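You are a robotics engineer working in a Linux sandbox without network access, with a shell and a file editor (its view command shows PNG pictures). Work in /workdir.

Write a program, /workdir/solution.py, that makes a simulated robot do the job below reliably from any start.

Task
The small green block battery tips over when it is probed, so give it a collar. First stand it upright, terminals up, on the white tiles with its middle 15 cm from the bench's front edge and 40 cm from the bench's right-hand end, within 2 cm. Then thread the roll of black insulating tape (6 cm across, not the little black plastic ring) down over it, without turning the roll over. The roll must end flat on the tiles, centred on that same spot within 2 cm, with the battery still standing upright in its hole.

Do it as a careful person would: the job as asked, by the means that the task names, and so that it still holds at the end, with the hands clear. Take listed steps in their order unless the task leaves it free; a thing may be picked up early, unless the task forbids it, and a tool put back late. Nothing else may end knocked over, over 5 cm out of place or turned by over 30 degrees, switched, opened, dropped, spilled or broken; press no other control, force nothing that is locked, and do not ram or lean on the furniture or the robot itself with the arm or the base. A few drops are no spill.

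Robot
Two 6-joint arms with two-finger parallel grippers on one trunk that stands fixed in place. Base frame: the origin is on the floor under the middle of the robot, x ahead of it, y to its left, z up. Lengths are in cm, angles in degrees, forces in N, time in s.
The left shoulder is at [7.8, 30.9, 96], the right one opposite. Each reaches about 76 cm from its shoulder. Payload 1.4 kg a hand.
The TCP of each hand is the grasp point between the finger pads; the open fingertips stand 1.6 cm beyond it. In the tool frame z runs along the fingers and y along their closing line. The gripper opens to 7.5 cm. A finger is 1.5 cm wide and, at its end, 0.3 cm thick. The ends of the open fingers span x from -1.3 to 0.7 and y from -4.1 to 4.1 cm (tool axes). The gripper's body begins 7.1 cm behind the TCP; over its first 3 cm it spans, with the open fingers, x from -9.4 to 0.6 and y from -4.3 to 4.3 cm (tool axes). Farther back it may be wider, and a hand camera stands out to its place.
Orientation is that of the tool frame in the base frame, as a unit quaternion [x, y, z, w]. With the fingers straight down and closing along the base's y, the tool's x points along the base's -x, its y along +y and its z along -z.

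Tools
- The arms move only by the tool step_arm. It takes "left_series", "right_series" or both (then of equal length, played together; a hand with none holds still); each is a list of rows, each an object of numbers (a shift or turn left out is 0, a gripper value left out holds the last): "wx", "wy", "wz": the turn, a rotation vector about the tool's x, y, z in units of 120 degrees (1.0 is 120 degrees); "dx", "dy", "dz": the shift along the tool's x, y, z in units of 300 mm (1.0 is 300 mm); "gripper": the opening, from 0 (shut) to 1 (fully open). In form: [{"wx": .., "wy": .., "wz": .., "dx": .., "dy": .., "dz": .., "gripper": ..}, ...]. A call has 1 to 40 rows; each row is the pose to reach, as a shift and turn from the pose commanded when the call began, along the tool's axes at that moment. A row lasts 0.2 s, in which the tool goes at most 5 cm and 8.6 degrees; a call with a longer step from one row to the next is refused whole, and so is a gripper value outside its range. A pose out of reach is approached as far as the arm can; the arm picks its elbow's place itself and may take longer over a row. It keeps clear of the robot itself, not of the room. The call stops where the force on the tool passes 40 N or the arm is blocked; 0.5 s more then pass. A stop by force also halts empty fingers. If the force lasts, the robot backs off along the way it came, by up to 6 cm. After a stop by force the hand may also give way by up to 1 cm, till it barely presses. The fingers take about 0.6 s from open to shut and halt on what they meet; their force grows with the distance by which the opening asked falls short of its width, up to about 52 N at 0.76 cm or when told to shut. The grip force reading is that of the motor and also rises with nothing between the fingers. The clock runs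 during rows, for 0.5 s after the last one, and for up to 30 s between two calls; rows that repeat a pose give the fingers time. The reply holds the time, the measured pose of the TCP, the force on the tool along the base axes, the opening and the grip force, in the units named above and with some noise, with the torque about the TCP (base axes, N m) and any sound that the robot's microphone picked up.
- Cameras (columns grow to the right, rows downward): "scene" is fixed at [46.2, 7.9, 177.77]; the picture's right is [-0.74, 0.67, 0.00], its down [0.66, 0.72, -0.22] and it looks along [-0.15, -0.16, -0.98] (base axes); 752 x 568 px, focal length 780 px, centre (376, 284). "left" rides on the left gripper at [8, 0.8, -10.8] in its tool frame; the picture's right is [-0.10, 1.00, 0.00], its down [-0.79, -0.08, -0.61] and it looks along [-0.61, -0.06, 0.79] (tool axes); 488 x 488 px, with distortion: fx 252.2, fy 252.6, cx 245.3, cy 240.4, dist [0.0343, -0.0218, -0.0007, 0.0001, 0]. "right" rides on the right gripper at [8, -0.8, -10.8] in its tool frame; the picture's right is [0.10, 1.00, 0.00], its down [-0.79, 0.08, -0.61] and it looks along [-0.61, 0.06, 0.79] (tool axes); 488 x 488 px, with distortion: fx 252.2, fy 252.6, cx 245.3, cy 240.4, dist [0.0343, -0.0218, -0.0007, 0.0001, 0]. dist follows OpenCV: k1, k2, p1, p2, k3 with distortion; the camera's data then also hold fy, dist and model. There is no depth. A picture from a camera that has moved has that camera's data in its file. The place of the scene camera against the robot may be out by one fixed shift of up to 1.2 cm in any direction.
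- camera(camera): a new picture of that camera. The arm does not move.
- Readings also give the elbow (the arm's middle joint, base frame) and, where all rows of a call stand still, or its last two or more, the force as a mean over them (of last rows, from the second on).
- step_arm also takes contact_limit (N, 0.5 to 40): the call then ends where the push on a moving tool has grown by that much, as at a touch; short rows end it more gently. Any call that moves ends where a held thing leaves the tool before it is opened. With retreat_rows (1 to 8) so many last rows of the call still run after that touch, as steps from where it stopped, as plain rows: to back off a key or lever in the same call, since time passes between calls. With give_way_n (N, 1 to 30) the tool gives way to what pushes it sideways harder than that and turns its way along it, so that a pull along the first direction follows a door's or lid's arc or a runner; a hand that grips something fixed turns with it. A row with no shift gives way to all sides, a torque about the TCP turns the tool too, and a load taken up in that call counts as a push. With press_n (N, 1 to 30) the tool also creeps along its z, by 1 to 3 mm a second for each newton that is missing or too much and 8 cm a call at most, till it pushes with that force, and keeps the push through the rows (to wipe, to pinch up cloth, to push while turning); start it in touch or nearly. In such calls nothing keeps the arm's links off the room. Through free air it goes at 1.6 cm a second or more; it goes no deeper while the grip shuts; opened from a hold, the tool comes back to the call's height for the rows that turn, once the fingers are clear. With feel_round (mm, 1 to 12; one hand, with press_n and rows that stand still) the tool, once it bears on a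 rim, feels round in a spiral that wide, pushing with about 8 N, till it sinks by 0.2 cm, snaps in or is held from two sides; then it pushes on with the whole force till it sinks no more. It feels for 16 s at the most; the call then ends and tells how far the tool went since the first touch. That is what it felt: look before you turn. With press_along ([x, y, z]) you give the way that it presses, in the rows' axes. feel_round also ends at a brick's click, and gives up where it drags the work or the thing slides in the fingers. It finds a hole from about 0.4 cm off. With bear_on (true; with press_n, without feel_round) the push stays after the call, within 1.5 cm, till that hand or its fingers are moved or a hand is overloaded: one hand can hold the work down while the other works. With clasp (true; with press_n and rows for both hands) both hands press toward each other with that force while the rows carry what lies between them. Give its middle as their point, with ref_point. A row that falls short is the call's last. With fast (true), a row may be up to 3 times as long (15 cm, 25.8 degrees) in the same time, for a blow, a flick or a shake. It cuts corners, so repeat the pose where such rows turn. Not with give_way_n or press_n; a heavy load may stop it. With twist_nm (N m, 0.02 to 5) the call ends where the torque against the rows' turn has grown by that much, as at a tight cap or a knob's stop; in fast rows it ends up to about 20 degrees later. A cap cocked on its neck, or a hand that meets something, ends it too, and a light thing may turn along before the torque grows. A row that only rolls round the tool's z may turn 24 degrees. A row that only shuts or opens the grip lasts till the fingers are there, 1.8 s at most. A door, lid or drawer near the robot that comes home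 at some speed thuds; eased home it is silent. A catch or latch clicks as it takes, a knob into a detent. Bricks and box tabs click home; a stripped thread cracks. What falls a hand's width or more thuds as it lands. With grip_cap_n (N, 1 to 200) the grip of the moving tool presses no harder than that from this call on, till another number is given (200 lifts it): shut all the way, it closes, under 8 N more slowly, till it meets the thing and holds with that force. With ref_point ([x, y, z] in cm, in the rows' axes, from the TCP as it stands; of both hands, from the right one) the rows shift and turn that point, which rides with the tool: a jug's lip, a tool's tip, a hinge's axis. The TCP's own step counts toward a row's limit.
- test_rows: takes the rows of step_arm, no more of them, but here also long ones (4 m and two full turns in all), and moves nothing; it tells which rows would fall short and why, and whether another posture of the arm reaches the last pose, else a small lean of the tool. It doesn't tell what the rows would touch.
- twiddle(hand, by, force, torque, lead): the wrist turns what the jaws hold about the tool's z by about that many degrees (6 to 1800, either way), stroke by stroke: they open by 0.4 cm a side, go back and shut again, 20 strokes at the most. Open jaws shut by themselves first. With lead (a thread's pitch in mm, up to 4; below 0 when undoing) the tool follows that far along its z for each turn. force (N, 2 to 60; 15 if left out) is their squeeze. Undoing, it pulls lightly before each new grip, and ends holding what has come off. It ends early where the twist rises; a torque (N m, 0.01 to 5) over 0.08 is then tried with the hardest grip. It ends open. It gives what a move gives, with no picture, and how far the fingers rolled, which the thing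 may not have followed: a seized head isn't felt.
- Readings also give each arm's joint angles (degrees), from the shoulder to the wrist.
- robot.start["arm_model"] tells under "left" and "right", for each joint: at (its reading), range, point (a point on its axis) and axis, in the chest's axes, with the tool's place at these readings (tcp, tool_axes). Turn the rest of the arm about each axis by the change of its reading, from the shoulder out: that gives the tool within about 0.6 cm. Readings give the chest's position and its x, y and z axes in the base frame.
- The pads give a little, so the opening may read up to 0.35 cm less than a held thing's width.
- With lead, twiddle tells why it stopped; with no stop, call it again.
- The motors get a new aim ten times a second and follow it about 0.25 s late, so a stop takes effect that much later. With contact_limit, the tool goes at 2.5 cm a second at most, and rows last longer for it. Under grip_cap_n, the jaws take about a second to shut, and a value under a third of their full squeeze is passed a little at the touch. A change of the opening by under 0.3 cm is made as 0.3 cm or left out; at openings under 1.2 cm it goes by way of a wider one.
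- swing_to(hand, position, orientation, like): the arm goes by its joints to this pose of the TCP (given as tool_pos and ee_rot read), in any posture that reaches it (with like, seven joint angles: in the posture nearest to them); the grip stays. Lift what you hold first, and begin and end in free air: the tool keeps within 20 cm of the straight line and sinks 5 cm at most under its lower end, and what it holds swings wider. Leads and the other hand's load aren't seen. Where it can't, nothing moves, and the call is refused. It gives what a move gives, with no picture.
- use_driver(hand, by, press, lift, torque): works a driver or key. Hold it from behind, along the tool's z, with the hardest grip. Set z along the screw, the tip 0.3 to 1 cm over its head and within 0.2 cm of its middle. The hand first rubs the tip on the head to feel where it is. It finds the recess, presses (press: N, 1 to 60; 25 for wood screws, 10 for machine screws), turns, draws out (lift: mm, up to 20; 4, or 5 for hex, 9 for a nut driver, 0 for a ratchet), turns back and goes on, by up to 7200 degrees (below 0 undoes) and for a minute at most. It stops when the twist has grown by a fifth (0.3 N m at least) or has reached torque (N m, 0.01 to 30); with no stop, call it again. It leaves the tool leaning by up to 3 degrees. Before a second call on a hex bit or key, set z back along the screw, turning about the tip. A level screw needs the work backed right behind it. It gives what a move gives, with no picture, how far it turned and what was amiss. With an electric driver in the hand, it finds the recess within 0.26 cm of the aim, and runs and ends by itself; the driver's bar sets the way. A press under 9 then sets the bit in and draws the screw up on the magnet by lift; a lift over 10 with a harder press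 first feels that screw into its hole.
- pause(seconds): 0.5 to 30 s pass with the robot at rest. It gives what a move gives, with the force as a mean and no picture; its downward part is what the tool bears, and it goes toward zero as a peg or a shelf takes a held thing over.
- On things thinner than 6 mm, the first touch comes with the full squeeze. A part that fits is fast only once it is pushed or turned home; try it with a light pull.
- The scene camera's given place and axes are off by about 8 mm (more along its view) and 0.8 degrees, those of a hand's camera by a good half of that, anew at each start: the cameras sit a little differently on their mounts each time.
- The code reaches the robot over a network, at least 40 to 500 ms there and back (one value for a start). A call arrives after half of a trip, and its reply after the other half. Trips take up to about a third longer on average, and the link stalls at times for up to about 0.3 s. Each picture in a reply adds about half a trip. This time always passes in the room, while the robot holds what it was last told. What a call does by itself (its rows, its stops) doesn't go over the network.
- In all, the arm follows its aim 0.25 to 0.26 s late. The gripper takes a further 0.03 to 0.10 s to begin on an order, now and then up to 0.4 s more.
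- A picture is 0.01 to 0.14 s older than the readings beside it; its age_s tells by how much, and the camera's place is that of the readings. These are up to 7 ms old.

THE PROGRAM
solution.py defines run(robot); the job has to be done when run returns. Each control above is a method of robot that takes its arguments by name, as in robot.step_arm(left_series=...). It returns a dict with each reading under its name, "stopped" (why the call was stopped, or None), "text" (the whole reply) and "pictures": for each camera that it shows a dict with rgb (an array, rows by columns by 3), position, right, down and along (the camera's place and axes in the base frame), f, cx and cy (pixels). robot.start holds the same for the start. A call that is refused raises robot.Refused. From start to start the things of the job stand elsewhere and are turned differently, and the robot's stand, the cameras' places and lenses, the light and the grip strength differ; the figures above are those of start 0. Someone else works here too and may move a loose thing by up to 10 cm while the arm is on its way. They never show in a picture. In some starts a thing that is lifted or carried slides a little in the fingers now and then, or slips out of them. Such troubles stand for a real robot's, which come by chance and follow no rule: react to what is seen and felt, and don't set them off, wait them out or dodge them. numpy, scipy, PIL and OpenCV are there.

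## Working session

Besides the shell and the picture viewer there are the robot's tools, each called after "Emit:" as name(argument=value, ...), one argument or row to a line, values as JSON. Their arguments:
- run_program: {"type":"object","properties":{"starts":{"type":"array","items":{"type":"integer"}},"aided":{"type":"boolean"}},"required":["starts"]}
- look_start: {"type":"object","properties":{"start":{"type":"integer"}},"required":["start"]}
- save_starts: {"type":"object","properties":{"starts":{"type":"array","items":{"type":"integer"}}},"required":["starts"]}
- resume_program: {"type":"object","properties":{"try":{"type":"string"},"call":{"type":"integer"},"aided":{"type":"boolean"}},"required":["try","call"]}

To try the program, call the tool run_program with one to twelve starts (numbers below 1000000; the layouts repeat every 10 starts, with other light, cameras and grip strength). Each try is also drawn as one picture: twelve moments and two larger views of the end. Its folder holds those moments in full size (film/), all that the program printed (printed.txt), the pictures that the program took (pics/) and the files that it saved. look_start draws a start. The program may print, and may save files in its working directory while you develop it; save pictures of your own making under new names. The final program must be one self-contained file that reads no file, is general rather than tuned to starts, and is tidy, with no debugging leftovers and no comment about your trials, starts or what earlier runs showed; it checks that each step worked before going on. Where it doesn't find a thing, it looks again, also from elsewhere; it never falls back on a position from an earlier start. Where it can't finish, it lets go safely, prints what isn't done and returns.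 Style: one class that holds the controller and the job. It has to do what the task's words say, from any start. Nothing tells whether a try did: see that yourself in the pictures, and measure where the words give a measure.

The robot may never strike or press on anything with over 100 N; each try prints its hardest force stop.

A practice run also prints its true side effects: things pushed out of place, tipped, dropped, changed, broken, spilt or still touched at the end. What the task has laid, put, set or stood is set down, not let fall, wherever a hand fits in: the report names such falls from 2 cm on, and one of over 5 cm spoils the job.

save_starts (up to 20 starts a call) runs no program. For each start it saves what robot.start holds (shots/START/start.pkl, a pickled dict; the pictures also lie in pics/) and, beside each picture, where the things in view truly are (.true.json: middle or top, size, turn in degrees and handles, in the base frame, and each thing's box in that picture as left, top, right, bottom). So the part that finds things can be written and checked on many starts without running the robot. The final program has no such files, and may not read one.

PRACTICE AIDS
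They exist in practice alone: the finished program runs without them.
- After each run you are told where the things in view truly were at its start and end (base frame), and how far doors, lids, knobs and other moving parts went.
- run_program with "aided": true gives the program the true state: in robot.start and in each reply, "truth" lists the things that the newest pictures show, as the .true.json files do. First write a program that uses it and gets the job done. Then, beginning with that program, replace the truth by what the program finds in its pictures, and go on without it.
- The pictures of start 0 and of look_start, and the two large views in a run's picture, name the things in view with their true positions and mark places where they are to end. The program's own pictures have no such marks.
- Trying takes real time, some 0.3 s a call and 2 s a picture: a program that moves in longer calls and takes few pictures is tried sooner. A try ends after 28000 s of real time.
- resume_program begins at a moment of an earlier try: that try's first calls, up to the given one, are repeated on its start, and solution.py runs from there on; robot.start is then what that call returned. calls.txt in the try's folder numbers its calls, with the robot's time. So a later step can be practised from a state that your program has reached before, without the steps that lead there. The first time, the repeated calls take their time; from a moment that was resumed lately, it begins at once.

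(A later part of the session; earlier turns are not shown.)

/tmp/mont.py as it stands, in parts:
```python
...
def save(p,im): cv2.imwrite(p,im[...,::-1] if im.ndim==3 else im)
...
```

View /workdir/runs/017_start605/film.png

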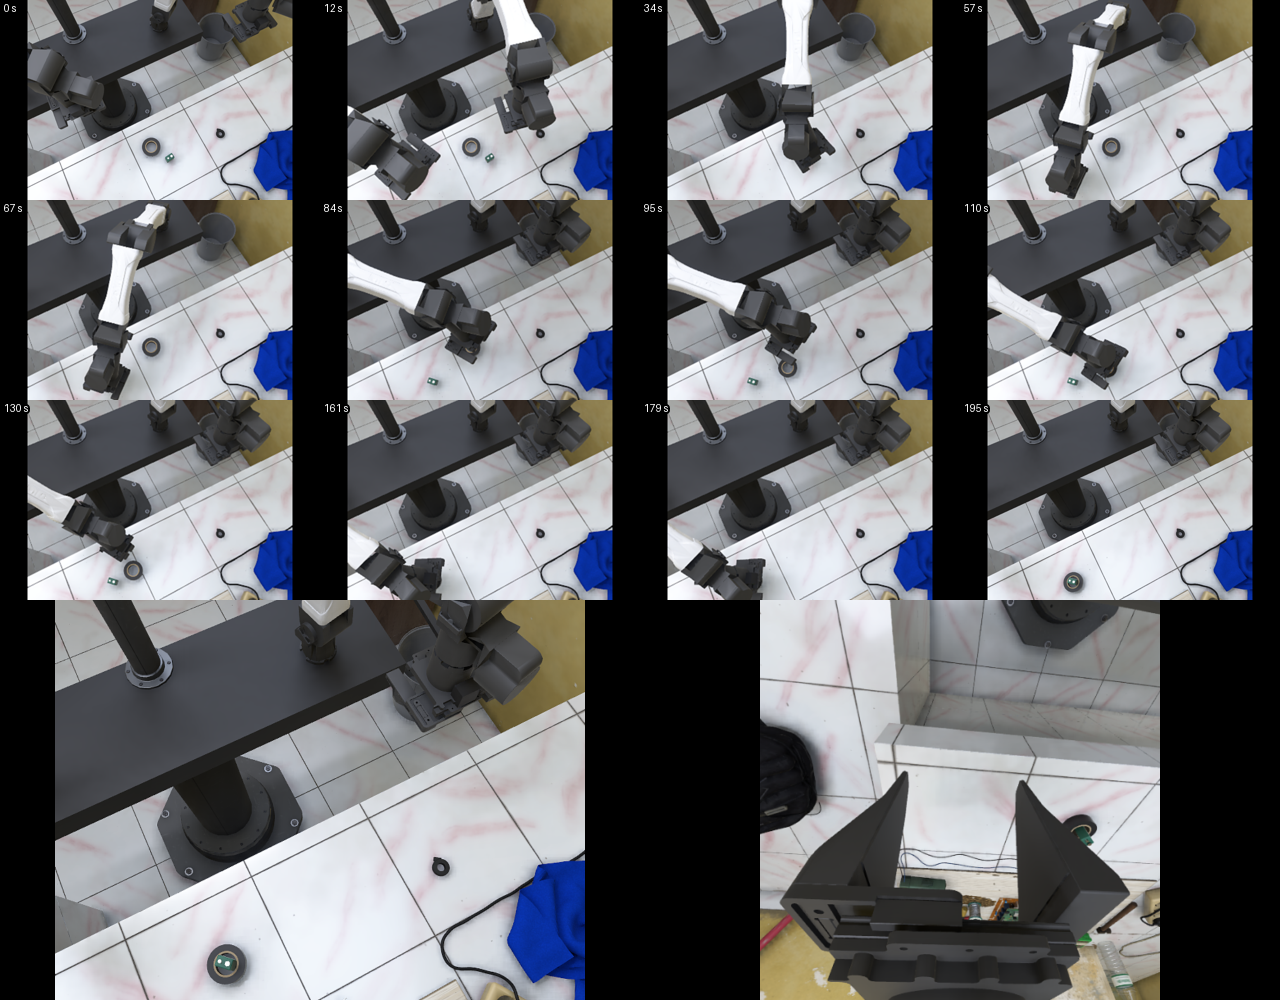

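```bash
cd /workdir/dev; wc -l p1.py p1b.py p1c.py p2.py; cat p2.py
```

```text
  435 p1.py
  132 p1b.py
  135 p1c.py
  656 p2.py
 1358 total


# ---------------------------------------------------------------- the job

class CollarJob:
    """Looks, does the next step that is due and looks again, until the battery has its collar.

    A step that doesn't go as planned raises RuntimeError; the hand then lets go
    safely, and the job goes on from what the cameras show.
    """

    def __init__(self, robot):
        self.robot = robot
        self.setbacks = (RuntimeError, robot.Refused)
        self.hands = {name: make_hand(robot.start, name) for name in HANDS}
        self.battery = SimpleNamespace(name="battery", parts=BATTERY, pose=None, last=None, fall=0.0, evidence=0.0)
        self.roll = SimpleNamespace(name="roll of tape", parts=ROLL, pose=None, last=None, fall=0.0)
        self.bench = self.spot = self.cells = self.clutter = None
        self.first_views = [self.photograph(self.hands[name], robot.start["pictures"][name]) for name in HANDS]

    def run(self):
        repeats = []
        for step in range(MOST_STEPS + 1):
            try:
                self.let_go()
                offset = yawed(137 * step)[:2, 0] * step / 3    # of the lookouts, so that a new search has new views
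                if self.spot is None:
                    self.find_bench(offset)
                self.find_things(offset)
                if self.is_collared() or step == MOST_STEPS or len(repeats) == MOST_REPEATS:
                    break
                self.next_step()
                repeats = []
            except self.setbacks as setback:
                print(f"Setback: {setback}.")
                repeats = [each for each in repeats if each == str(setback)] + [str(setback)]
                if len(repeats) > MOST_REPEATS:
                    break
        try:
            self.let_go()
            for hand in self.hands.values():
                self.park(hand)
        except self.setbacks as setback:
            print(f"Not done: the hands are not back at rest, as {setback}.")
        self.report()

    def report(self):
        if self.is_collared():
            print("Done: the battery stands on its spot, with the roll flat around it.")
        elif self.is_on_spot():
            print("Not done: the battery stands on its spot, but the roll is not known to lie around it.")
        else:
            print("Not done: the battery is not known to stand on its spot, and it has no collar.")
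        if self.roll.fall > 2.5:
            print("Not sure: the roll fell on the way, and may have turned over.")

    # ------------------------------------------------------------ the state of the job

    def other(self, thing):
        return self.roll if thing is self.battery else self.battery

    def partner(self, hand):
        return next(other for other in self.hands.values() if other is not hand)

    def height(self, thing, pose):
        """How far above the bench a thing's lowest point is in this pose."""
        return placed(pose, solid(thing))[:, 2].min() - self.bench.height

    def tip_height(self, pose):
        return placed(pose, FINGER_END)[:, 2].min() - self.bench.height

    def is_resting(self, thing):
        return (thing.pose is not None and tilt(thing.pose[:3, :3] @ upper_axis(thing.pose)) < 4
                and self.height(thing, thing.pose) < 0.3)

    def is_on_spot(self, within=SPOT_TOLERANCE):
        battery = self.battery
        return self.is_resting(battery) and battery.pose[2, 2] > 0.9 and apart(battery.pose[:3, 3], self.spot) < within

    def is_collared(self):
        roll = self.roll
        return (self.is_on_spot() and self.is_resting(roll) and apart(roll.pose[:3, 3], self.spot) < SPOT_TOLERANCE
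                and apart(roll.pose[:3, 3], self.battery.pose[:3, 3]) < 1.0)

    # ------------------------------------------------------------ the steps

    def next_step(self):
        """Make the most direct move for which there is a safe plan; the others only make one possible."""
        battery, roll = self.battery, self.roll
        roll_aside = (roll, UP, self.free_place(roll), False)
        if self.is_on_spot(SPOT_TOLERANCE - 0.4):
            moves = [(roll, UP, battery.pose[:3, 3], True), roll_aside]
        else:
            moves = [(battery, up, self.free_place(battery), False) for up in (UP, upper_axis(battery.pose))]
            moves.append(roll_aside)
            if battery.pose[2, 2] > 0.7:
                moves.insert(0, (battery, UP, self.roomy_spot(), False))
            if apart(roll.pose[:3, 3], self.spot) < 6.5 or apart(roll.pose[:3, 3], battery.pose[:3, 3]) < 3:
                moves.insert(0, roll_aside)
        for thing, up, place, threading in moves:
            plan = self.plan(thing, up, place, threading)
            if plan:
                self.pick(plan.hand, thing, plan.grip)
                if threading:
                    self.thread(plan.hand)
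                else:
                    self.put(plan.hand, up, place)
                return
        for thing in (battery, roll):
            self.forget(thing)
        raise RuntimeError("there is no safe way to take hold of the things as they lie")

    def pick(self, hand, thing, grip):
        """Come down round the thing, shut the fingers and lift it a little."""
        self.park(self.partner(hand))
        planned = thing.pose
        self.swing(hand, shifted(grip, UP * (HOVER_HEIGHT - self.tip_height(grip))))
        over = posts_of(thing)[0, 2] - self.bench.height + 0.8 - self.tip_height(grip)
        for height in (over, 0, 0):
            self.look(hand)
            if thing.pose is None or np.any(abs(difference(planned, thing.pose)) > spread(12, 1.2)):
                raise RuntimeError(f"the {thing.name} is no longer as it was")
            if height == over:
                self.set_gap(hand, self.opening(thing, np.linalg.inv(grip) @ planned))
            goal = thing.pose @ np.linalg.inv(planned) @ grip
            self.settle(hand, shifted(goal, UP * height), 0.3 if height else 0.15, 0.4 if height else 0.15)
        load = np.linalg.inv(hand.pose) @ thing.pose
        load[1, 3] = 0
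        self.set_gap(hand, 0, grip_cap_n=GRIP_FORCE)
        self.forget(thing)
        if abs(hand.gap - np.ptp(placed(load, solid(thing))[:, 1]) + 0.15) > 0.55:
            raise RuntimeError(f"the fingers did not close on the {thing.name} as they should")
        hand.held, hand.load = thing, load
        self.glide(hand, [shifted(hand.pose, UP * CARRY_HEIGHT)], 0.5)
        self.look(hand)
        if np.linalg.norm(hand.load[:3, 3] - load[:3, 3]) > 0.7:
            self.release(hand)
            raise RuntimeError(f"the {thing.name} slid in the fingers as it was lifted")

    def put(self, hand, up, place):
        """Carry what the hand holds to a place and set it down with this one of its axes up."""
        placing = self.best_placing(hand, up, place)

        def goal_at(height):
            pose = self.placing_pose(hand.held, hand.load, up, place, placing.heading, placing.slant)
            return shifted(pose, UP * height)

        self.carry(hand, goal_at(0))
        self.look(hand)
        self.settle(hand, goal_at(0.7), 0.25, 0.3)
        self.look(hand)
        self.glide(hand, [goal_at(-0.12)], 0.5)
        self.release(hand)

    def thread(self, hand):
        """Bring the roll over the battery, and lower it by stages, centring it anew at each."""
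        def battery_foot():
            if not self.is_on_spot():
                raise RuntimeError("the battery no longer stands on its spot")
            return placed(self.battery.pose, -BATTERY_HALF * UP)

        def goal_at(height):
            return shifted(self.placing_pose(self.roll, hand.load, UP, battery_foot(), heading, 0), UP * height)

        def centre_at(height, tolerance):
            for _ in range(4):
                self.settle(hand, goal_at(height), 0.7 * tolerance, 0.2, pace=0.3)
                self.look(hand)
                miss = difference(hand.pose, goal_at(height))
                if np.hypot(*miss[3:5]) < tolerance and abs(miss[5]) < 0.3:
                    return

        heading = self.best_placing(hand, UP, battery_foot(), threading=True).heading
        top = 2 * BATTERY_HALF[2]
        self.carry(hand, goal_at(top + 1.3))
        self.look(hand)
        centre_at(top + 1.2, 0.25)
        for _ in range(4):
            centre_at(top + 0.4, 0.09)
            self.glide(hand, [goal_at(top - 0.8)], 0.3)
            self.look(hand)
            if self.height(self.roll, hand.pose @ hand.load) < top - 0.4:
                break
        else:
            raise RuntimeError("the roll does not go over the battery")
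        for height in (top - 2.0, 1.2):
            centre_at(height, 0.17)
        self.glide(hand, [goal_at(-0.12)], 0.3)
        self.release(hand)

    def release(self, hand):
        """Make sure that the load is down, open the fingers, rise and look at the result."""
        thing = hand.held
        for _ in range(3):
            self.look(hand)
            height = min(self.height(thing, hand.pose @ hand.load), self.tip_height(hand.pose))
            if height < 0.15:
                break
            self.glide(hand, [shifted(hand.pose, -UP * (height + 0.12))], 0.3)
        thing.pose = rested(thing, hand.pose @ hand.load, self.bench.height)
        hand.held = None
        self.set_gap(hand, hand.gap + 0.5, self.opening(thing, hand.load))
        self.rise(hand)
        self.look(hand, must_see=thing)

    def let_go(self):
        """Set down whatever a hand still holds, and bring low hands up."""
        for hand in self.hands.values():
            if hand.held:
                try:
                    self.put(hand, upper_axis(hand.pose @ hand.load), self.free_place(hand.held, hand.pose[:3, 3]))
                except self.setbacks as setback:
                    print(f"Setback: {setback}.")
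            if hand.held:
                self.release(hand)
            if self.spot is not None and self.tip_height(hand.pose) < HOVER_HEIGHT - 2:
                self.set_gap(hand, min(hand.gap + 0.5, FULL_OPENING), min(hand.gap + 2, FULL_OPENING))
                self.rise(hand)
                self.look(hand)

    # ------------------------------------------------------------ planning

    def posts(self, thing=None):
        """The clutter on the bench, and this thing, as posts (x, y, top, radius)."""
        cells = self.cells[::2, ::2][self.clutter[::2, ::2]]
        posts = np.c_[cells[:, :2], np.full((len(cells), 2), [self.bench.height + 1.2, 0.3])]
        if thing and thing.pose is not None:
            return np.vstack([posts, posts_of(thing)])
        if thing is self.battery and thing.last is not None:    # it may have fallen any way
            return np.vstack([posts, [*thing.last[:2], self.bench.height + 4.9, 5.0]])
        return posts

    def roomy_spot(self):
        """The spot, or a place within its tolerance if something lies where the roll is to go."""
        posts = self.posts()
        places = self.spot + np.vstack([np.zeros(3), circle(0.45, 0, 8), circle(0.9, 0, 12)])
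        return max(places, key=lambda place: min(room_at(place, posts), ROLL_RADIUS + 0.8)
                   - 0.2 * apart(place, self.spot))

    def free_place(self, thing, near=None):
        """A clear place to set a thing down: near a given one, or else where both hands reach well."""
        posts = self.posts(self.other(thing))
        near = np.array([self.bench.corner[0] + 6, 0]) if near is None else near
        places = [np.array([self.bench.corner[0] + x, y, self.bench.height])
                  for x in range(6, 22, 2) for y in range(-24, 25, 2)]
        keep_off = 10 if thing is self.roll else 0
        return min(places, key=lambda place: apart(place, near) - 8 * min(room_at(place, posts), 6.5)
                   - 8 * min(apart(place, self.spot), keep_off))

    def opening(self, thing, load):
        return min(np.ptp(placed(load, solid(thing))[:, 1]) + 2.6, FULL_OPENING)

    def grips(self, thing):
        """Poses of the tool round the thing, with their heading."""
        level = rested(thing, thing.pose, self.bench.height)
        centre, tips, leans = level[:3, 3], 0.4, (5, 12, 20, 28, 36, 44)
        if thing is self.roll:
            headings = range(-135, 136, 15)
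        elif abs(level[2, 2]) > 0.7:
            headings, tips = bearing(level[:3, 0]) + np.array([0, 90, 180, 270]), 1.6
        else:
            headings, leans = bearing(level[:3, 2]) + np.array([0, 90, 180, 270]), (-38, -30, 5, 20, 36, 44, 50)
            centre = placed(level, 0.6 * UP)
        for heading, lean in itertools.product(headings, leans):
            pose = tool_pose(np.zeros(3), heading, lean)
            pose = shifted(pose, np.r_[(centre - placed(pose, PAD))[:2], tips - self.tip_height(pose)])
            yield thing.pose @ np.linalg.inv(level) @ pose, (heading + 180) % 360 - 180

    def placing_pose(self, thing, load, up, place, heading, slant):
        """The tool's pose that has its load on the bench at this place, with this one of its axes up."""
        axis = load[:3, :3] @ up
        side = np.eye(3)[1] - axis[1] * axis
        side /= np.linalg.norm(side)
        pose = make_pose(yawed(heading) @ turn([0, np.radians(slant), 0]) @ [np.cross(side, axis), side, axis], 0)
        height = min(self.height(thing, pose @ load), self.tip_height(pose))
        return shifted(pose, np.r_[place[:2] - (pose @ load)[:2, 3], -height])

    def rating(self, hand, pose, gap, posts):
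        """How well a hand can take up a pose at the bench and rise from it; None if it can't."""
        balls = hand_balls(gap)
        over_bench = min((placed(pose, balls[:, :3])[:, 2] - balls[:, 3])[balls[:, 2] < -2]) - self.bench.height
        room = min(clearance(pose, balls, posts), over_bench + 0.3)
        if room < 0.2 or self.tip_height(pose) < -0.01:
            return None
        joints, ease = true_inverse(hand, pose)
        if ease < 4:
            return None
        joints, ease_above = true_inverse(hand, shifted(pose, UP * (HOVER_HEIGHT - self.tip_height(pose))), joints)
        if ease_above < 0:
            return None
        lean = 180 - tilt(pose[:3, 2])
        return (min(room, 2) + min(ease, ease_above + 3, 20) / 10 - abs(lean - 20) / 25
                - (np.degrees(joints[4]) - 90) ** 2 / 4000)

    def placings(self, hand, thing, load, up, place, threading, known):
        """The ways in which a hand can set a load down at a place; `known` keeps their ratings."""
        posts = self.posts(None if threading else self.other(thing))
        slants = (0,) if thing is self.roll else (0, -10, 10)
        for heading, slant in itertools.product(range(-135, 136, 15), slants):
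            pose = self.placing_pose(thing, load, up, place, heading, slant)
            key = (hand.name, *pose.round(1).ravel())
            if key not in known:
                known[key] = self.rating(hand, pose, self.opening(thing, load), posts)
< truncated lines 309-390 >
... thing in (self.battery, self.roll):
            self.search(thing, views)
        for view in reversed(views):
            self.map_clutter(view)

    def measure_bench(self, views):
        """Find the cameras' mounts, the tiles and the bench's corner; true if two views agree on its end."""
        for hand in self.hands.values():
            mount = true_mount([view for view in views if view.hand is hand], hand.stated_mount)
            if mount is None:
                return False
            hand.mount = mount
        for view in views:
            tool = forward(view.hand.arm, view.joints)[0]
            view.pose = tool @ view.hand.mount
            view.pose = pivoted(view.pose, tool[:3, 3], np.r_[squaring_turn(view), 0, 0, 0])
        self.bench = tile_grid(views)
        for axis in (0, 1, 0, 1):
            for hand in self.hands.values():
                hand.covariance = None
            for view in views:
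                self.locate(view)
            located = [view for view in views if view.joint_count >= 3]
            edge = bench_edge(located, self.bench, axis)
            if edge is None:
                return False
            self.bench.corner[axis] = edge
        ends = [bench_edge([view], self.bench, 1) for view in located]
        return sum(end is not None and abs(end - edge) < 0.6 for end in ends) >= 2

    def find_things(self, offset):
        """Look for a thing whose place is not known: where it last was, then from the lookouts."""
        for thing in (self.battery, self.roll):
            lookouts = LOOKOUTS if thing.last is None else sorted(
                LOOKOUTS + [(name, thing.last[:2]) for name in HANDS],
                key=lambda lookout: apart(np.array(lookout[1]), thing.last)
                + 0.1 * apart(self.hands[lookout[0]].arm.points[0], thing.last))
            views = []
            for name, place in lookouts:
                if thing.pose is None and self.look_out(self.hands[name], place + offset):
                    views = [self.look(self.hands[name])] + views[:2]
                    if thing.pose is None and len(views) > 1:
                        self.search(thing, views)
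            if thing.pose is None:
                raise RuntimeError(f"the {thing.name} is not to be seen")

    def look(self, hand, must_see=None):
        """Take a picture with a hand, and bring up to date all that it shows."""
        view = self.photograph(hand)
        self.locate(view)
        if hand.held:
            self.measure_load(hand, view)
            view.free = without(view, hand.held, hand.pose @ hand.load)
        for thing in (self.battery, self.roll):
            if thing.pose is not None:
                self.watch(thing, view, thing is must_see)
            if thing.pose is None and thing is not hand.held:
                self.search(thing, [view])
        self.map_clutter(view)
        return view

    def forget(self, thing):
        thing.last, thing.pose = thing.pose[:3, 3], None

    def fit_resting(self, thing, views, guess, swivel):
        doubt = spread([0.3, 0.3, swivel if thing is self.battery else 0.01], [1, 1, 0.04])
        return fit(thing.parts, views, rested(thing, guess, self.bench.height), doubt)

    def watch(self, thing, view, must_see):
        """Refine a thing's pose from a view, or forget it if the view shows that it has gone."""
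        if self.is_resting(thing):
            result = self.fit_resting(thing, [view], thing.pose, 3)
        else:
            result = fit(thing.parts, [view], thing.pose, spread(4, 0.4))
        if result.support > 0.4 and result.conflict < 0.1:
            thing.pose = result.pose
            self.note_terminals(thing, [view] if result.support > 0.7 else [])
        elif must_see or all(each.conflict > max(0.2, 0.6 * each.support)
                             for each in (result, fit(thing.parts, [view], thing.pose, spread(1, 1), (2,)))):
            self.forget(thing)

    def search(self, thing, views):
        """Try the thing's outline, in each way that it can lie, on all patches of its colour."""
        if thing is self.roll:
            attitudes, level, sizes = [np.eye(3)], 2 * ROLL_HALF_HEIGHT, (2.5, 7.5)
        else:
            ways = [np.eye(3), turn([np.pi / 2, 0, 0]), turn([0, np.pi / 2, 0])]
            attitudes = [yawed(yaw) @ way for way in ways for yaw in (0, 45, 90, 135)]
            level, sizes = 1.8, (1.5, 8.5)
        results, tried = [], []
        for view in views:
            sights, angles = colour_patches(view, thing)
            places = on_level(view.pose, sights, self.bench.height + level)
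            for sight, angle, place in zip(sights, angles, places):
                size = angle * (place - view.pose[:3, 3]) @ view.pose[:3, 2]
                inside = place[:2] - self.bench.corner
                if (not (sizes[0] < size < sizes[1] and -1 < inside[0] < 33 and -1 < inside[1] < 100)
                        or any(apart(place, other) < 1 for other in tried)):
                    continue
                tried.append(place)
                showing = [other for other in views
                           if other is view or sample(other.free, project(other, place[None, None]))[0, 0] > 0.5]
                for axes in attitudes:
                    guess = rested(thing, make_pose(axes, place), self.bench.height)
                    if thing is self.battery:
                        guess[:3, 3] = on_level(view.pose, sight[None], guess[2, 3])[0]
                    results.append(self.fit_resting(thing, showing, guess, 20))
        best = max(results, key=lambda result: result.merit, default=None)
        if best and best.merit > 0.45:
            thing.pose, thing.evidence = best.pose, 0.0
            self.note_terminals(thing, best.views)
            patches = cv2.connectedComponents(self.clutter.astype(np.uint8))[1]    # it may have been taken for clutter
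            under = np.linalg.norm(self.cells[..., :2] - best.pose[:2, 3], axis=-1) < ROLL_RADIUS
            self.clutter &= ~np.isin(patches, patches[under])

    def note_terminals(self, thing, views):
        """Keep the battery's z axis pointing to the end at which its terminals are seen."""
        if thing is self.battery:
            thing.evidence += sum(terminal_evidence(view, thing.pose) for view in views)
            if thing.evidence < 0:
                thing.pose, thing.evidence = thing.pose @ np.diag([1.0, -1, -1, 1]), -thing.evidence

    def measure_load(self, hand, view):
        """Find anew how the load sits between the fingers, where it may have slid or turned."""
        parts, camera, other = hand.held.parts, seen_from(view, hand.mount), self.other(hand.held)
        if other.pose is not None and apart(other.pose[:3, 3], hand.pose[:3, 3]) > 3.5:
            camera.free = without(view, other, other.pose)
        doubt = spread([1, 2.5, 1], [0.4, 0.1, 0.4])
        best = fit(parts, [camera], hand.load, doubt, (6, 4, 3, 2, 2))
        for pitches in ((0,), (-12, 12, -24, 24)):    # a turn is hard to see, and is assumed only if no slide fits
            if best.support > 0.45 and best.conflict < 0.03:
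                break
            for pitch, drop in itertools.product(pitches, (0, 0.6, 1.2, 1.8, 2.4)):
                slide = np.r_[0, np.radians(pitch), 0, -drop * hand.pose[2, :3]]
                result = fit(parts, [camera], nudged(hand.load, slide), doubt)
                result.merit -= 0.08 + abs(pitch) / 60
                best = max(best, result, key=lambda result: result.merit)
        if best.merit > 0.2:
            hand.load = best.pose

    def map_clutter(self, view):
        """Note where the view shows something other than tiles, battery and roll."""
        for thing in (self.battery, self.roll):
            if thing.pose is not None:
                view = seen_from(view, view.pose, free=without(view, thing, thing.pose))
        pixels = project(view, self.cells)
        offsets = self.cells - view.pose[:3, 3]
        seen = ((sample(view.free, pixels) > 0.99) & (offsets @ view.pose[:3, 2] > 3)
                & (np.linalg.norm(offsets, axis=-1) < -2.2 * offsets[..., 2]))
        dark = (sample(view.image, pixels).min(axis=-1) < 0.38) & seen
        dark = cv2.morphologyEx(dark.astype(np.uint8), cv2.MORPH_OPEN, np.ones((3, 3), np.uint8)) > 0
        self.clutter = np.where(seen, dark, self.clutter)

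    # ------------------------------------------------------------ moving

    def check(self, hand, reply):
        """Take in the reply to a move, and make sure that nothing went amiss in it."""
        for name, each in self.hands.items():
            motors = read_joints(each.arm, reply, name)
            each.joints = np.clip(each.joints, motors - JOINT_PLAY, motors + JOINT_PLAY)
            each.pose, each.gap = true_pose(each, each.joints), reply[f"{name}_finger_gap"]
        if reply["stopped"]:
            hand.aim = read_joints(hand.arm, reply, hand.name)
        if hand.held and hand.gap < 1.1:
            thing, hand.held = hand.held, None
            thing.last, thing.fall = hand.pose[:3, 3], max(thing.fall, self.height(thing, hand.pose @ hand.load))
            raise RuntimeError(f"the {thing.name} has slipped out of the fingers")
        if reply["stopped"]:
            raise RuntimeError(f"the {hand.name} arm was stopped: {reply['stopped']}")

    def set_gap(self, hand, *gaps, **options):
        rows = [{"gripper": float(gap / FULL_OPENING)} for gap in gaps for _ in range(2)]
        self.check(hand, self.robot.step_arm(**{f"{hand.name}_series": rows}, **options))

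    def swing(self, hand, pose):
        """Go to a pose well above the bench, by the joints, and wait till the arm has stopped swaying."""
        joints = np.clip(true_inverse(hand, pose)[0], *(hand.arm.limits + [0.03, -0.03]).T)
        command = forward(hand.arm, joints)[0]
        like = np.zeros(7)
        like[hand.arm.moving] = np.degrees(joints)
        reply = self.robot.swing_to(hand=hand.name, position=command[:3, 3].tolist(), like=like.tolist(),
                                    orientation=Rotation.from_matrix(command[:3, :3]).as_quat().tolist())
        hand.aim, hand.parked = joints, False
        self.check(hand, reply)
        self.check(hand, self.robot.pause(seconds=SWAY_TIME))

    def glide(self, hand, goals, pace):
        """Move along straight lines, by `pace` a row, each joint led by as much as it lags.

        Returns the way that each joint last went (0 up, 1 down, -1 not at all) and by how much it missed.
        """
        poses = in_steps(hand.pose, goals, pace, 3 * pace)
        last_step = difference(poses[-1], ([hand.pose] + poses)[-2])
        poses[-1:] = [nudged(poses[-1], share * last_step) for share in (0.5, 0.2, 0, 0, 0)]
        joints = anchor = hand.joints
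        lead, ways, aims = hand.aim - joints, np.full(6, -1), []
        for pose in poses:
            previous = joints
            joints, margin = true_inverse(hand, pose, joints)
            if margin < -0.8:
                raise RuntimeError(f"the way is out of the {hand.name} arm's reach")
            going = abs(joints - anchor) > np.radians(0.06)
            ways, anchor = np.where(going, joints < anchor, ways), np.where(going, joints, anchor)
            slack = np.where(ways < 0, 0, hand.lag[ways, range(6)] - lead)
            count = int(abs(slack).max() / np.radians(0.4))
            aims += [previous + lead + slack * (step + 1) / count for step in range(count)]
            lead = lead + slack
            aims.append(joints + lead)
        for first in range(0, len(aims), 40):
            origin, rows = np.linalg.inv(forward(hand.arm, hand.aim)[0]), []
            for aim in aims[first:first + 40]:
                step = difference(np.eye(4), origin @ forward(hand.arm, aim)[0])
                rows.append(dict(zip(ROW_KEYS, (step / ROW_UNITS).tolist())))
            reply = self.robot.step_arm(**{f"{hand.name}_series": rows})
            hand.aim = aim
            self.check(hand, reply)
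        return ways, joints - hand.joints

    def settle(self, hand, goal, level, upright, pace=0.8):
        """Glide to a goal until it is met within these tolerances, and learn from the misses how the joints lag."""
        for _ in range(4):
            if np.all(abs(difference(hand.pose, goal)) < spread(1.2, [level, level, upright])):
                return
            ways, misses = self.glide(hand, [goal], pace)
            for joint in np.nonzero(ways >= 0)[0]:
                hand.lag[ways[joint], joint] += 0.5 * np.clip(misses[joint], -0.01, 0.01)

    def carry(self, hand, goal):
        """Take the load to just above a goal, low over the bench and well over what stands in the way."""
        load = placed(hand.load, solid(hand.held))[::3]
        balls = np.vstack([hand_balls(hand.gap), np.c_[load, np.full(len(load), 0.7)]])
        posts = self.posts(self.other(hand.held))
        poses = [hand.pose] + in_steps(hand.pose, [goal], 1.0, 4)
        for index, pose in enumerate(poses):
            pose = shifted(pose, UP * (CARRY_HEIGHT - self.height(hand.held, pose @ hand.load)))
            while clearance(pose, balls, posts) < 1.0:
                pose = shifted(pose, UP * 0.2)
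            poses[index] = pose
        places = np.array([pose[:3, 3] for pose in poses])
        heights = (places[:, 2] - 1.5 * np.linalg.norm(places[:, None, :2] - places[:, :2], axis=2)).max(axis=1)
        heights[-1] = max(heights[-1], goal[2, 3])
        self.glide(hand, [shifted(pose, UP * (height - pose[2, 3])) for pose, height in zip(poses, heights)], 1.6)

    def rise(self, hand):
        """Go straight up, as far as the arm reaches, and open the fingers wide."""
        goal = shifted(hand.pose, UP * (HOVER_HEIGHT - self.tip_height(hand.pose)))
        self.glide(hand, [true_pose(hand, true_inverse(hand, goal, hand.joints)[0])], 1.0)
        self.set_gap(hand, FULL_OPENING)

    def park(self, hand):
        if not hand.parked:
            shoulder = hand.arm.points[0]
            self.swing(hand, tool_pose([shoulder[0] + 22, 1.2 * shoulder[1], 100], 0, 0))
            hand.parked = True

    def look_out(self, hand, place):
        """Bring a hand's camera where it sees a place from as high and as steeply as the arm allows."""
        heading = bearing(np.subtract(place, hand.arm.points[0, :2]))
        for lean, height in itertools.product((0, 10, 20, 30), (100, 97)):
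            pose = tool_pose([0, 0, height], heading, lean)
            seen = on_level(pose @ hand.mount, np.array([[0, -0.43, 1]]), height - 19)[0]
            pose = shifted(pose, np.r_[place - seen[:2], 0])
            if inverse(hand.arm, pose)[1] > 3:
                if apart(pose[:3, 3], self.partner(hand).pose[:3, 3]) < 28:
                    self.park(self.partner(hand))
                self.swing(hand, pose)
                return True
        return False


def run(robot):
    CollarJob(robot).run()
```

```bash
cd /workdir; python3 - <<'E'
from PIL import Image, ImageDraw
import glob
fs=[f'runs/017_start605/pics/{n}_right.png' for n in ('062','066','070','072','076','083','087','090')]
im=Image.new('RGB',(488*4,488*2))
for i,f in enumerate(fs):
    a=Image.open(f).convert('RGB'); ImageDraw.Draw(a).text((5,5),f[-13:],fill=(255,0,0)); im.paste(a,(488*(i%4),488*(i//4)))
im.save('dev/m_605.png')
E
cat runs/017_start605/pics/072_right.json; sed -n 305,392p dev/p2.py
```

```text
{"position": [40.25, -5.17, 85.63], "right": [-0.5781, 0.8131, -0.0695], "down": [0.2285, 0.243, 0.9428], "along": [0.7833, 0.5291, -0.3262], "f": 252.2, "cx": 245.3, "cy": 240.4, "fy": 252.6, "dist": [0.0343, -0.0218, -0.0007, 0.0001, 0], "model": "radial", "age_s": 0.036}                outward = (pose @ load)[0, 2]    # a lying battery is best stood up with its terminals towards the robot
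                yield SimpleNamespace(heading=heading, slant=slant, rating=known[key] - abs(slant) / 5 - 2 * outward)

    def best_placing(self, hand, up, place, threading=False):
        heading = bearing(hand.pose[:3, 1] @ yawed(90))
        placings = [placing for placing in self.placings(hand, hand.held, hand.load, up, place, threading, {})
                    if abs(placing.heading - heading) < 165]
        if not placings:
            raise RuntimeError(f"the {hand.held.name} can't be set down there as it is held")
        return max(placings, key=lambda placing: placing.rating - abs(placing.heading - heading) / 300)

    def plan(self, thing, up, place, threading):
        """The best hand and grip for moving a thing to a place, or None."""
        plans, known = [], {}
        posts = self.posts(self.other(thing))
        for hand, (grip, heading) in itertools.product(self.hands.values(), self.grips(thing)):
            load = np.linalg.inv(grip) @ thing.pose
            rating = self.rating(hand, grip, self.opening(thing, load), posts)
            if rating is None or abs(load[1, :3] @ up) > 0.5:
                continue
            for placing in self.placings(hand, thing, load, up, place, threading, known):
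                swivel = abs(placing.heading - heading)
                if swivel < 150:
                    plans.append(SimpleNamespace(hand=hand, grip=grip, rating=rating + placing.rating - swivel / 300))
        return max(plans, key=lambda plan: plan.rating, default=None)

    # ------------------------------------------------------------ seeing

    def photograph(self, hand, picture=None):
        view = make_view(picture or self.robot.camera(camera=hand.name)["pictures"][hand.name])
        view.hand, view.gap, view.joints = hand, hand.gap, hand.joints
        view.lines = straight_lines(view)
        return view

    def locate(self, view):
        """Match a view to the joints, and correct what is known of its arm's errors by that."""
        hand = view.hand
        if hand.covariance is None:
            hand.error = np.zeros(12)
            hand.covariance = np.diag(np.r_[np.radians([0.7, 0.7, 0.7, 2, 2, 2]), spread(1.5, 0.5)] ** 2)
        else:
            moved = np.degrees(abs(view.joints - hand.last_seen).max())
            drift = np.r_[0.6 * JOINT_PLAY, spread(0.1 + 0.008 * moved, 0.035 + 0.004 * moved)]
            hand.covariance += np.diag(drift ** 2)
        hand.last_seen = view.joints
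        slopes = error_slopes(hand.arm, view.joints)
        tool = true_pose(hand, view.joints)
        view.pose = tool @ hand.mount
        before = slopes @ hand.covariance @ slopes.T
        change, after, count = match_joints(view, self.bench, tool[:3, 3], before)
        for slack in (np.diag(spread(2, 0.6) ** 2), np.diag(spread(4, 2) ** 2)):
            if count < 4:
                retry = match_joints(view, self.bench, tool[:3, 3], before + slack, squaring_turn(view))
                if retry[2] >= max(4, count + 2) or retry[2] >= count + 3:
                    change, after, count = retry
                    hand.covariance[6:, 6:] += slack
                    before = before + slack
        tool = nudged(tool, change)
        gain = hand.covariance @ slopes.T @ np.linalg.inv(before)
        hand.error = hand.error + gain @ (difference(forward(hand.arm, view.joints)[0], tool) - slopes @ hand.error)
        hand.covariance = hand.covariance - gain @ (before - after) @ gain.T
        hand.pose = true_pose(hand, hand.joints)
        view.pose, view.joint_count = tool @ hand.mount, count
        view.free = beside_fingers(seen_from(view, hand.mount), view.gap)

    def find_bench(self, offset):
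        """Look round until the bench's front edge and right-hand end are seen, then find the things."""
        views = list(self.first_views)
        for count, (name, place) in enumerate(LOOKOUTS):
            if self.look_out(self.hands[name], place + offset):
                views.insert(0, self.photograph(self.hands[name]))
                if count >= 3 and self.measure_bench(views):
                    break
        else:
            raise RuntimeError("the corner of the bench is not to be seen")
        self.spot = np.r_[self.bench.corner + [SPOT_FROM_FRONT, SPOT_FROM_END], self.bench.height]
        x, y = np.meshgrid(np.arange(0.5, 32, 0.25), np.arange(0.5, 90, 0.25))
        self.cells = np.stack([x, y, 0 * x], axis=-1) + np.r_[self.bench.corner, self.bench.height]
        self.clutter = np.zeros(x.shape, bool)
        views = [view for view in views if view.joint_count >= 3]
        for thing in (self.battery, self.roll):
            self.search(thing, views)
        for view in reversed(views):
            self.map_clutter(view)

    def measure_bench(self, views):
        """Find the cameras' mounts, the tiles and the bench's corner; true if two views agree on its end."""
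        for hand in self.hands.values():
```

View /workdir/dev/m_605.png

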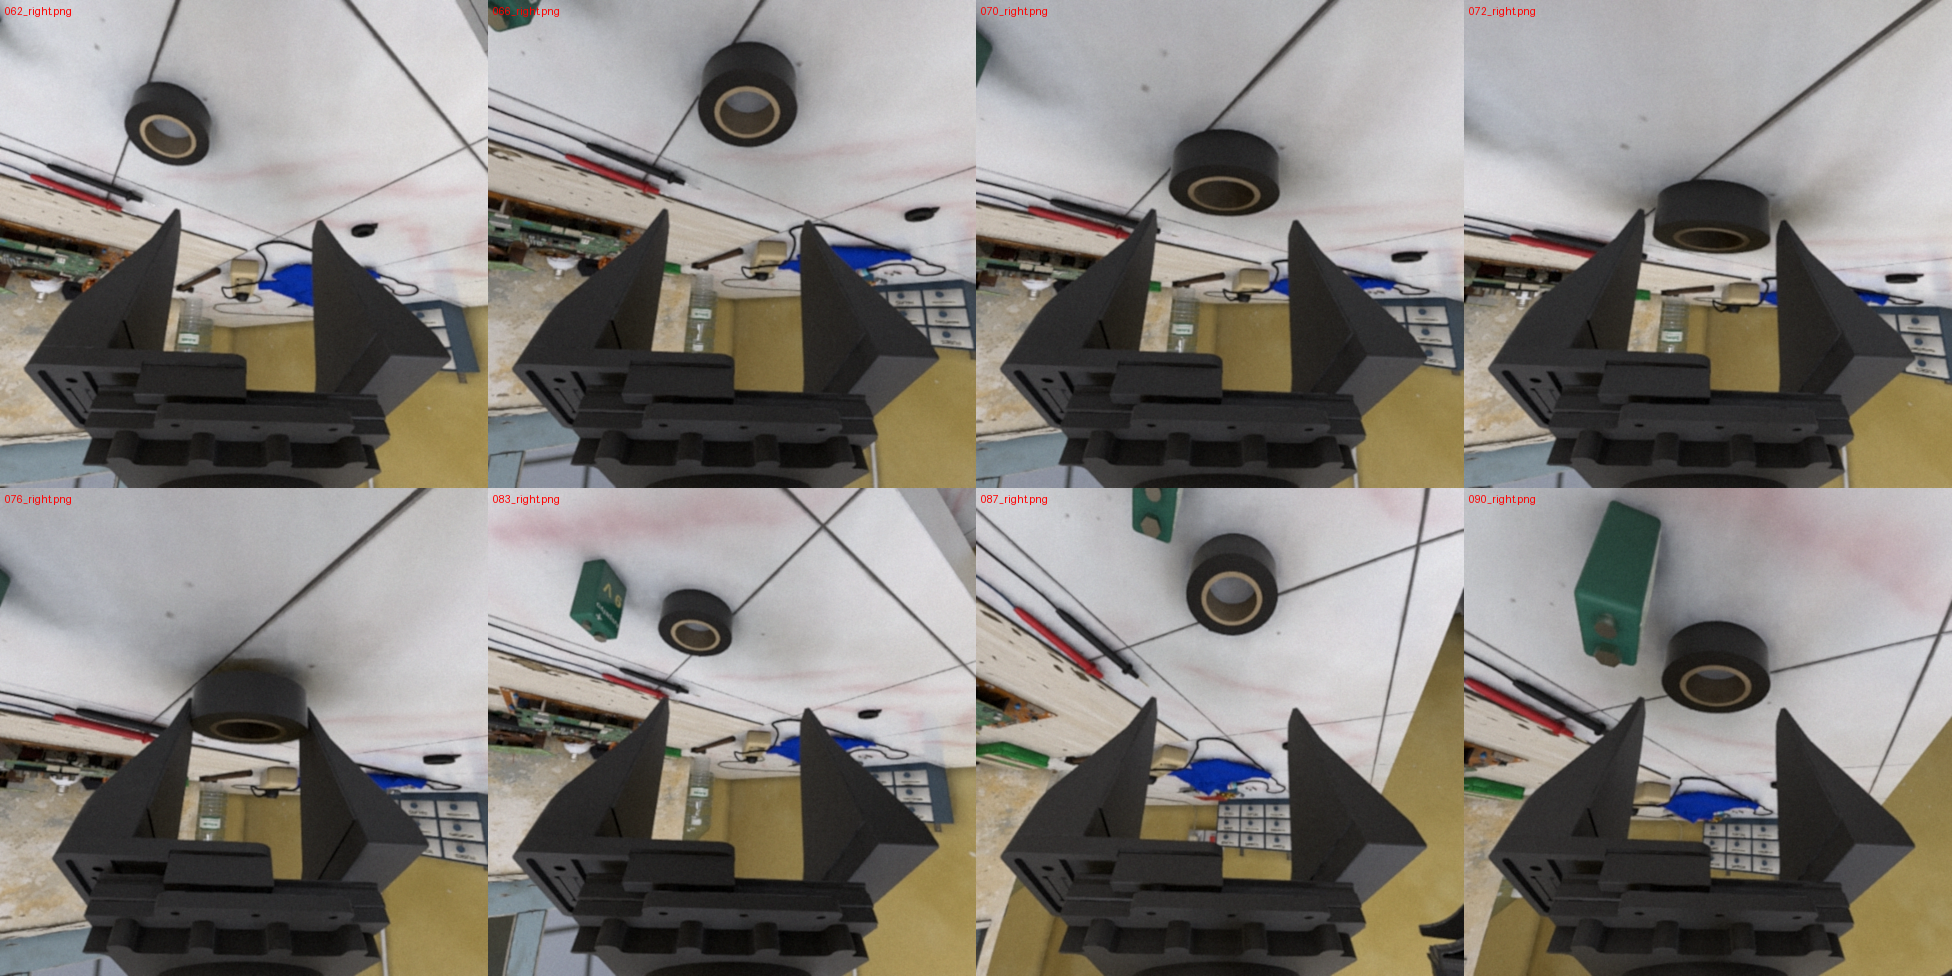

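```bash
cd /workdir/dev; cp ../solution.py bak/final_017.py; for f in p1 p1b p1c p2; do cp $f.py bak/${f}_017.py; done; cat build.sh dbg.py; cat mis.sh; ls; ./build.sh dbg.py; sed -n 1,75p p1.py
```

```text
#!/bin/sh
cd /workdir/dev; cat p1.py p1b.py p1c.py p2.py > lib.py
if [ "$1" = final ]; then cp lib.py ../solution.py; else cat lib.py $1 rec.py > ../solution.py; fi


# ---- development tracing ----
np.set_printoptions(precision=2, suppress=True, linewidth=200)
_trace = []
def _wrap(name, show):
    f = getattr(CollarJob, name)
    def g(self, *a, **k):
        try:
            return f(self, *a, **k)
        finally:
            _trace.append(f"[{len(getattr(self.robot, 'log', []))}] {name} " + show(self, *a, **k))
            open('trace.txt', 'a').write(_trace[-1] + '\n')
    setattr(CollarJob, name, g)
def _thing(j, t):
    for h in j.hands.values():
        if h.held is t:
            P = h.pose @ h.load
            return f"held {P[:3,3]-j.spot} t{tilt(P[:3,2]):.1f} in{h.load[:3,3]}"
    return 'None' if t.pose is None else f"{t.pose[:3,3]-j.spot} t{tilt(t.pose[:3,2]):.0f} y{bearing(t.pose[:3,0]):.0f}"
_wrap('look', lambda j, h, **k: f"{h.name[0]} n{j._n} B {_thing(j, j.battery)} R {_thing(j, j.roll)}")
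_wrap('settle', lambda j, h, goal, *a, **k: f"miss {difference(goal, h.pose)[3:]} {np.degrees(np.linalg.norm(difference(goal, h.pose)[:3])):.1f}")
_wrap('carry', lambda j, h, goal: f"miss {difference(goal, h.pose)[3:]}")
_wrap('pick', lambda j, h, t, grip: f"{h.name} {t.name} h{bearing(grip[:3,1]@yawed(90)):.0f} l{180-tilt(grip[:3,2]):.0f} gap {h.gap}")
_wrap('find_bench', lambda j, o: f"{j.spot} {vars(j.bench) if j.bench else ''}")
_loc = CollarJob.locate
def _locate(self, view):
    p = view.hand.pose
    _loc(self, view)
    self._n = f"{view.joint_count} d{np.linalg.norm(difference(p, view.hand.pose)[3:]):.2f}/{np.degrees(np.linalg.norm(difference(p, view.hand.pose)[:3])):.1f}"
CollarJob.locate = _locate
#!/bin/sh
cd /workdir/dev; (cat dbg.py; sed "s/XXX/$1/" mis.py) > mis_tmp.py; ./build.sh mis_tmp.py
V.pkl
after.pkl
audit.py
bak
before.pkl
build.sh
calls.py
chk.py
dbg.py
ed.py
ends.py
ev.py
ex1.py
ex2.py
kin.py
layouts.pkl
lib.py
lines.py
lying.pkl
m_605.png
m_a.png
m_b.png
m_c.png
mis.py
mis.sh
mis_tmp.py
mont.py
o1.txt
o2.txt
ov.py
p1.py
p1b.py
p1c.py
p2.py
rec.py
reg.py
replay.py
slid.pkl
strength.pkl
strip.py
t1.py
t10.py
t11.py
t12.py
t13.py
t14.py
t15.py
t16.py
t17.py
t18.py
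t19.py
t2.py
t20.py
t21.py
t22.py
t23.py
t24.py
t25.py
t26.py
t27.py
t28.py
t3.py
t30.py
t31.py
t32.py
t33.py
t34.py
t35.py
t36.py
t37.py
t38.py
t39.py
t4.py
t40.py
t41.py
t42.py
t43.py
t44.py
t45.py
t46.py
t47.py
t48.py
t49.py
t5.py
t50.py
t6.py
t7.py
t8.py
t9.py
tr.py
upright.pkl
vis.py
z.png
"""Stand the block battery on its spot on the bench and lower the roll of tape over it.

The arms' own readings are some degrees off, so every picture is first matched to
the joints between the bench's tiles. That gives the true place of the camera, and
of the hand that carries it. Battery and roll are then measured by fitting their
outlines, on the bench and in the hand. Lengths are in cm, poses are 4 x 4 matrices.
"""
import itertools
from types import SimpleNamespace

import cv2
import numpy as np
from scipy.spatial.transform import Rotation

SPOT_FROM_FRONT = 15.0
SPOT_FROM_END = 40.0
SPOT_TOLERANCE = 1.6    # leaves room for the error in measuring
TILE = 23.2

BATTERY_HALF = np.array([1.325, 0.87, 2.27])    # the green body; z points to the terminals
BATTERY_ROUNDING = 0.18
TERMINAL_HEIGHT = 0.3
ROLL_RADIUS = 3.11
ROLL_HALF_HEIGHT = 0.95
CORE_RADIUS = 2.03

HANDS = ("left", "right")
FULL_OPENING = 7.5
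FINGERTIPS = np.array([[0.6, -3.95, 1.6], [0.6, 3.95, 1.6]])    # as the hand's camera sees them
FINGER_END = np.array([[0.7, 0, 1.6], [-0.8, 0, 1.6], [-1.3, 0, 0.6]])
PAD = np.array([0.0, 0.0, 0.9])
GRIP_FORCE = 30.0
CARRY_HEIGHT = 1.4
HOVER_HEIGHT = 9.5    # of the fingertips
SWAY_TIME = 1.2
UP = np.array([0.0, 0.0, 1.0])
MOST_STEPS = 20
MOST_REPEATS = 5    # of one and the same setback in a row
ROW_KEYS = ("wx", "wy", "wz", "dx", "dy", "dz")
ROW_UNITS = np.repeat([np.radians(120), 30.0], 3)

# How far each joint trails its command, going up and going down, and how much play it has that no weight takes up.
JOINT_LAG = np.radians([[0.32, 0.65, 0.45, 0.4, 0.28, 0.25], [-0.32, -1.0, -0.55, -0.45, -0.28, -0.25]])
JOINT_PLAY = np.radians([0.13, 0, 0, 0, 0, 0])
LEAST_BEND = np.radians(34)    # of the elbow: a straighter arm reads its own friction as a large force

# Which hand looks at which place in front of the robot, in the order in which they are tried.
LOOKOUTS = [("left", (47, 22)), ("right", (40, -41)), ("right", (38, -32)), ("right", (47, -10)), ("left", (42, 2)),
            ("right", (33, -50)), ("right", (56, -26)), ("left", (56, 14)), ("left", (40, 44))]


# ---------------------------------------------------------------- geometry

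def turn(vector):
    return cv2.Rodrigues(np.asarray(vector, float))[0]


def turn_between(start, end):
    """Rotation vector, in base axes, that takes one pose's axes to another's."""
    return Rotation.from_matrix(end[:3, :3] @ start[:3, :3].T).as_rotvec()


def make_pose(axes, place):
    pose = np.eye(4)
    pose[:3, :3] = axes
    pose[:3, 3] = place
    return pose


def square_up(columns):
    return Rotation.from_matrix(np.array(columns, float).T).as_matrix()


def shifted(pose, shift):
    return make_pose(pose[:3, :3], pose[:3, 3] + shift)
```

Emit:
run_program(
  starts=[605],
  aided=true,
)

```text
start 605: the program ran to its end; ended at 164 s after 86 calls; force stops 0; side effects: none; picture: runs/018_start605/film.png
truly, at the start (base frame, cm): green block battery middle [51.4, 10.5, 82.0], turned -84.0 degrees; insulating tape middle [45.2, 6.8, 80.5], turned 72.0 degrees; black plastic ring middle [51.6, 30.3, 80.0], turned -90.0 degrees; black test probe middle [63.3, 0.1, 80.2], turned 91.0 degrees
truly, at the end (base frame, cm): green block battery middle [49.7, -9.0, 82.0], turned -136.0 degrees; tiled bench top [78.8, 25.5, 79.6], turned -90.0 degrees; insulating tape middle [49.7, -9.2, 80.5], turned 74.0 degrees; black plastic ring middle [51.6, 30.3, 80.0], turned -90.0 degrees; black test lead middle [63.8, -30.8, 79.9]; blue test lead middle [66.5, -31.3, 79.9]
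truly, parts that move: multimeter range dial turns from -120 (shut) to 80 (open) degrees: 0 at the start, 0 to 0 on the way, 0 at the end; multimeter zero knob turns from -90 (shut) to 90 (open) degrees: -60 at the start, -60 to -60 on the way, -60 at the end
Setback: the roll of tape is no longer as it was.
Done: the battery stands on its spot, with the roll flat around it.
```

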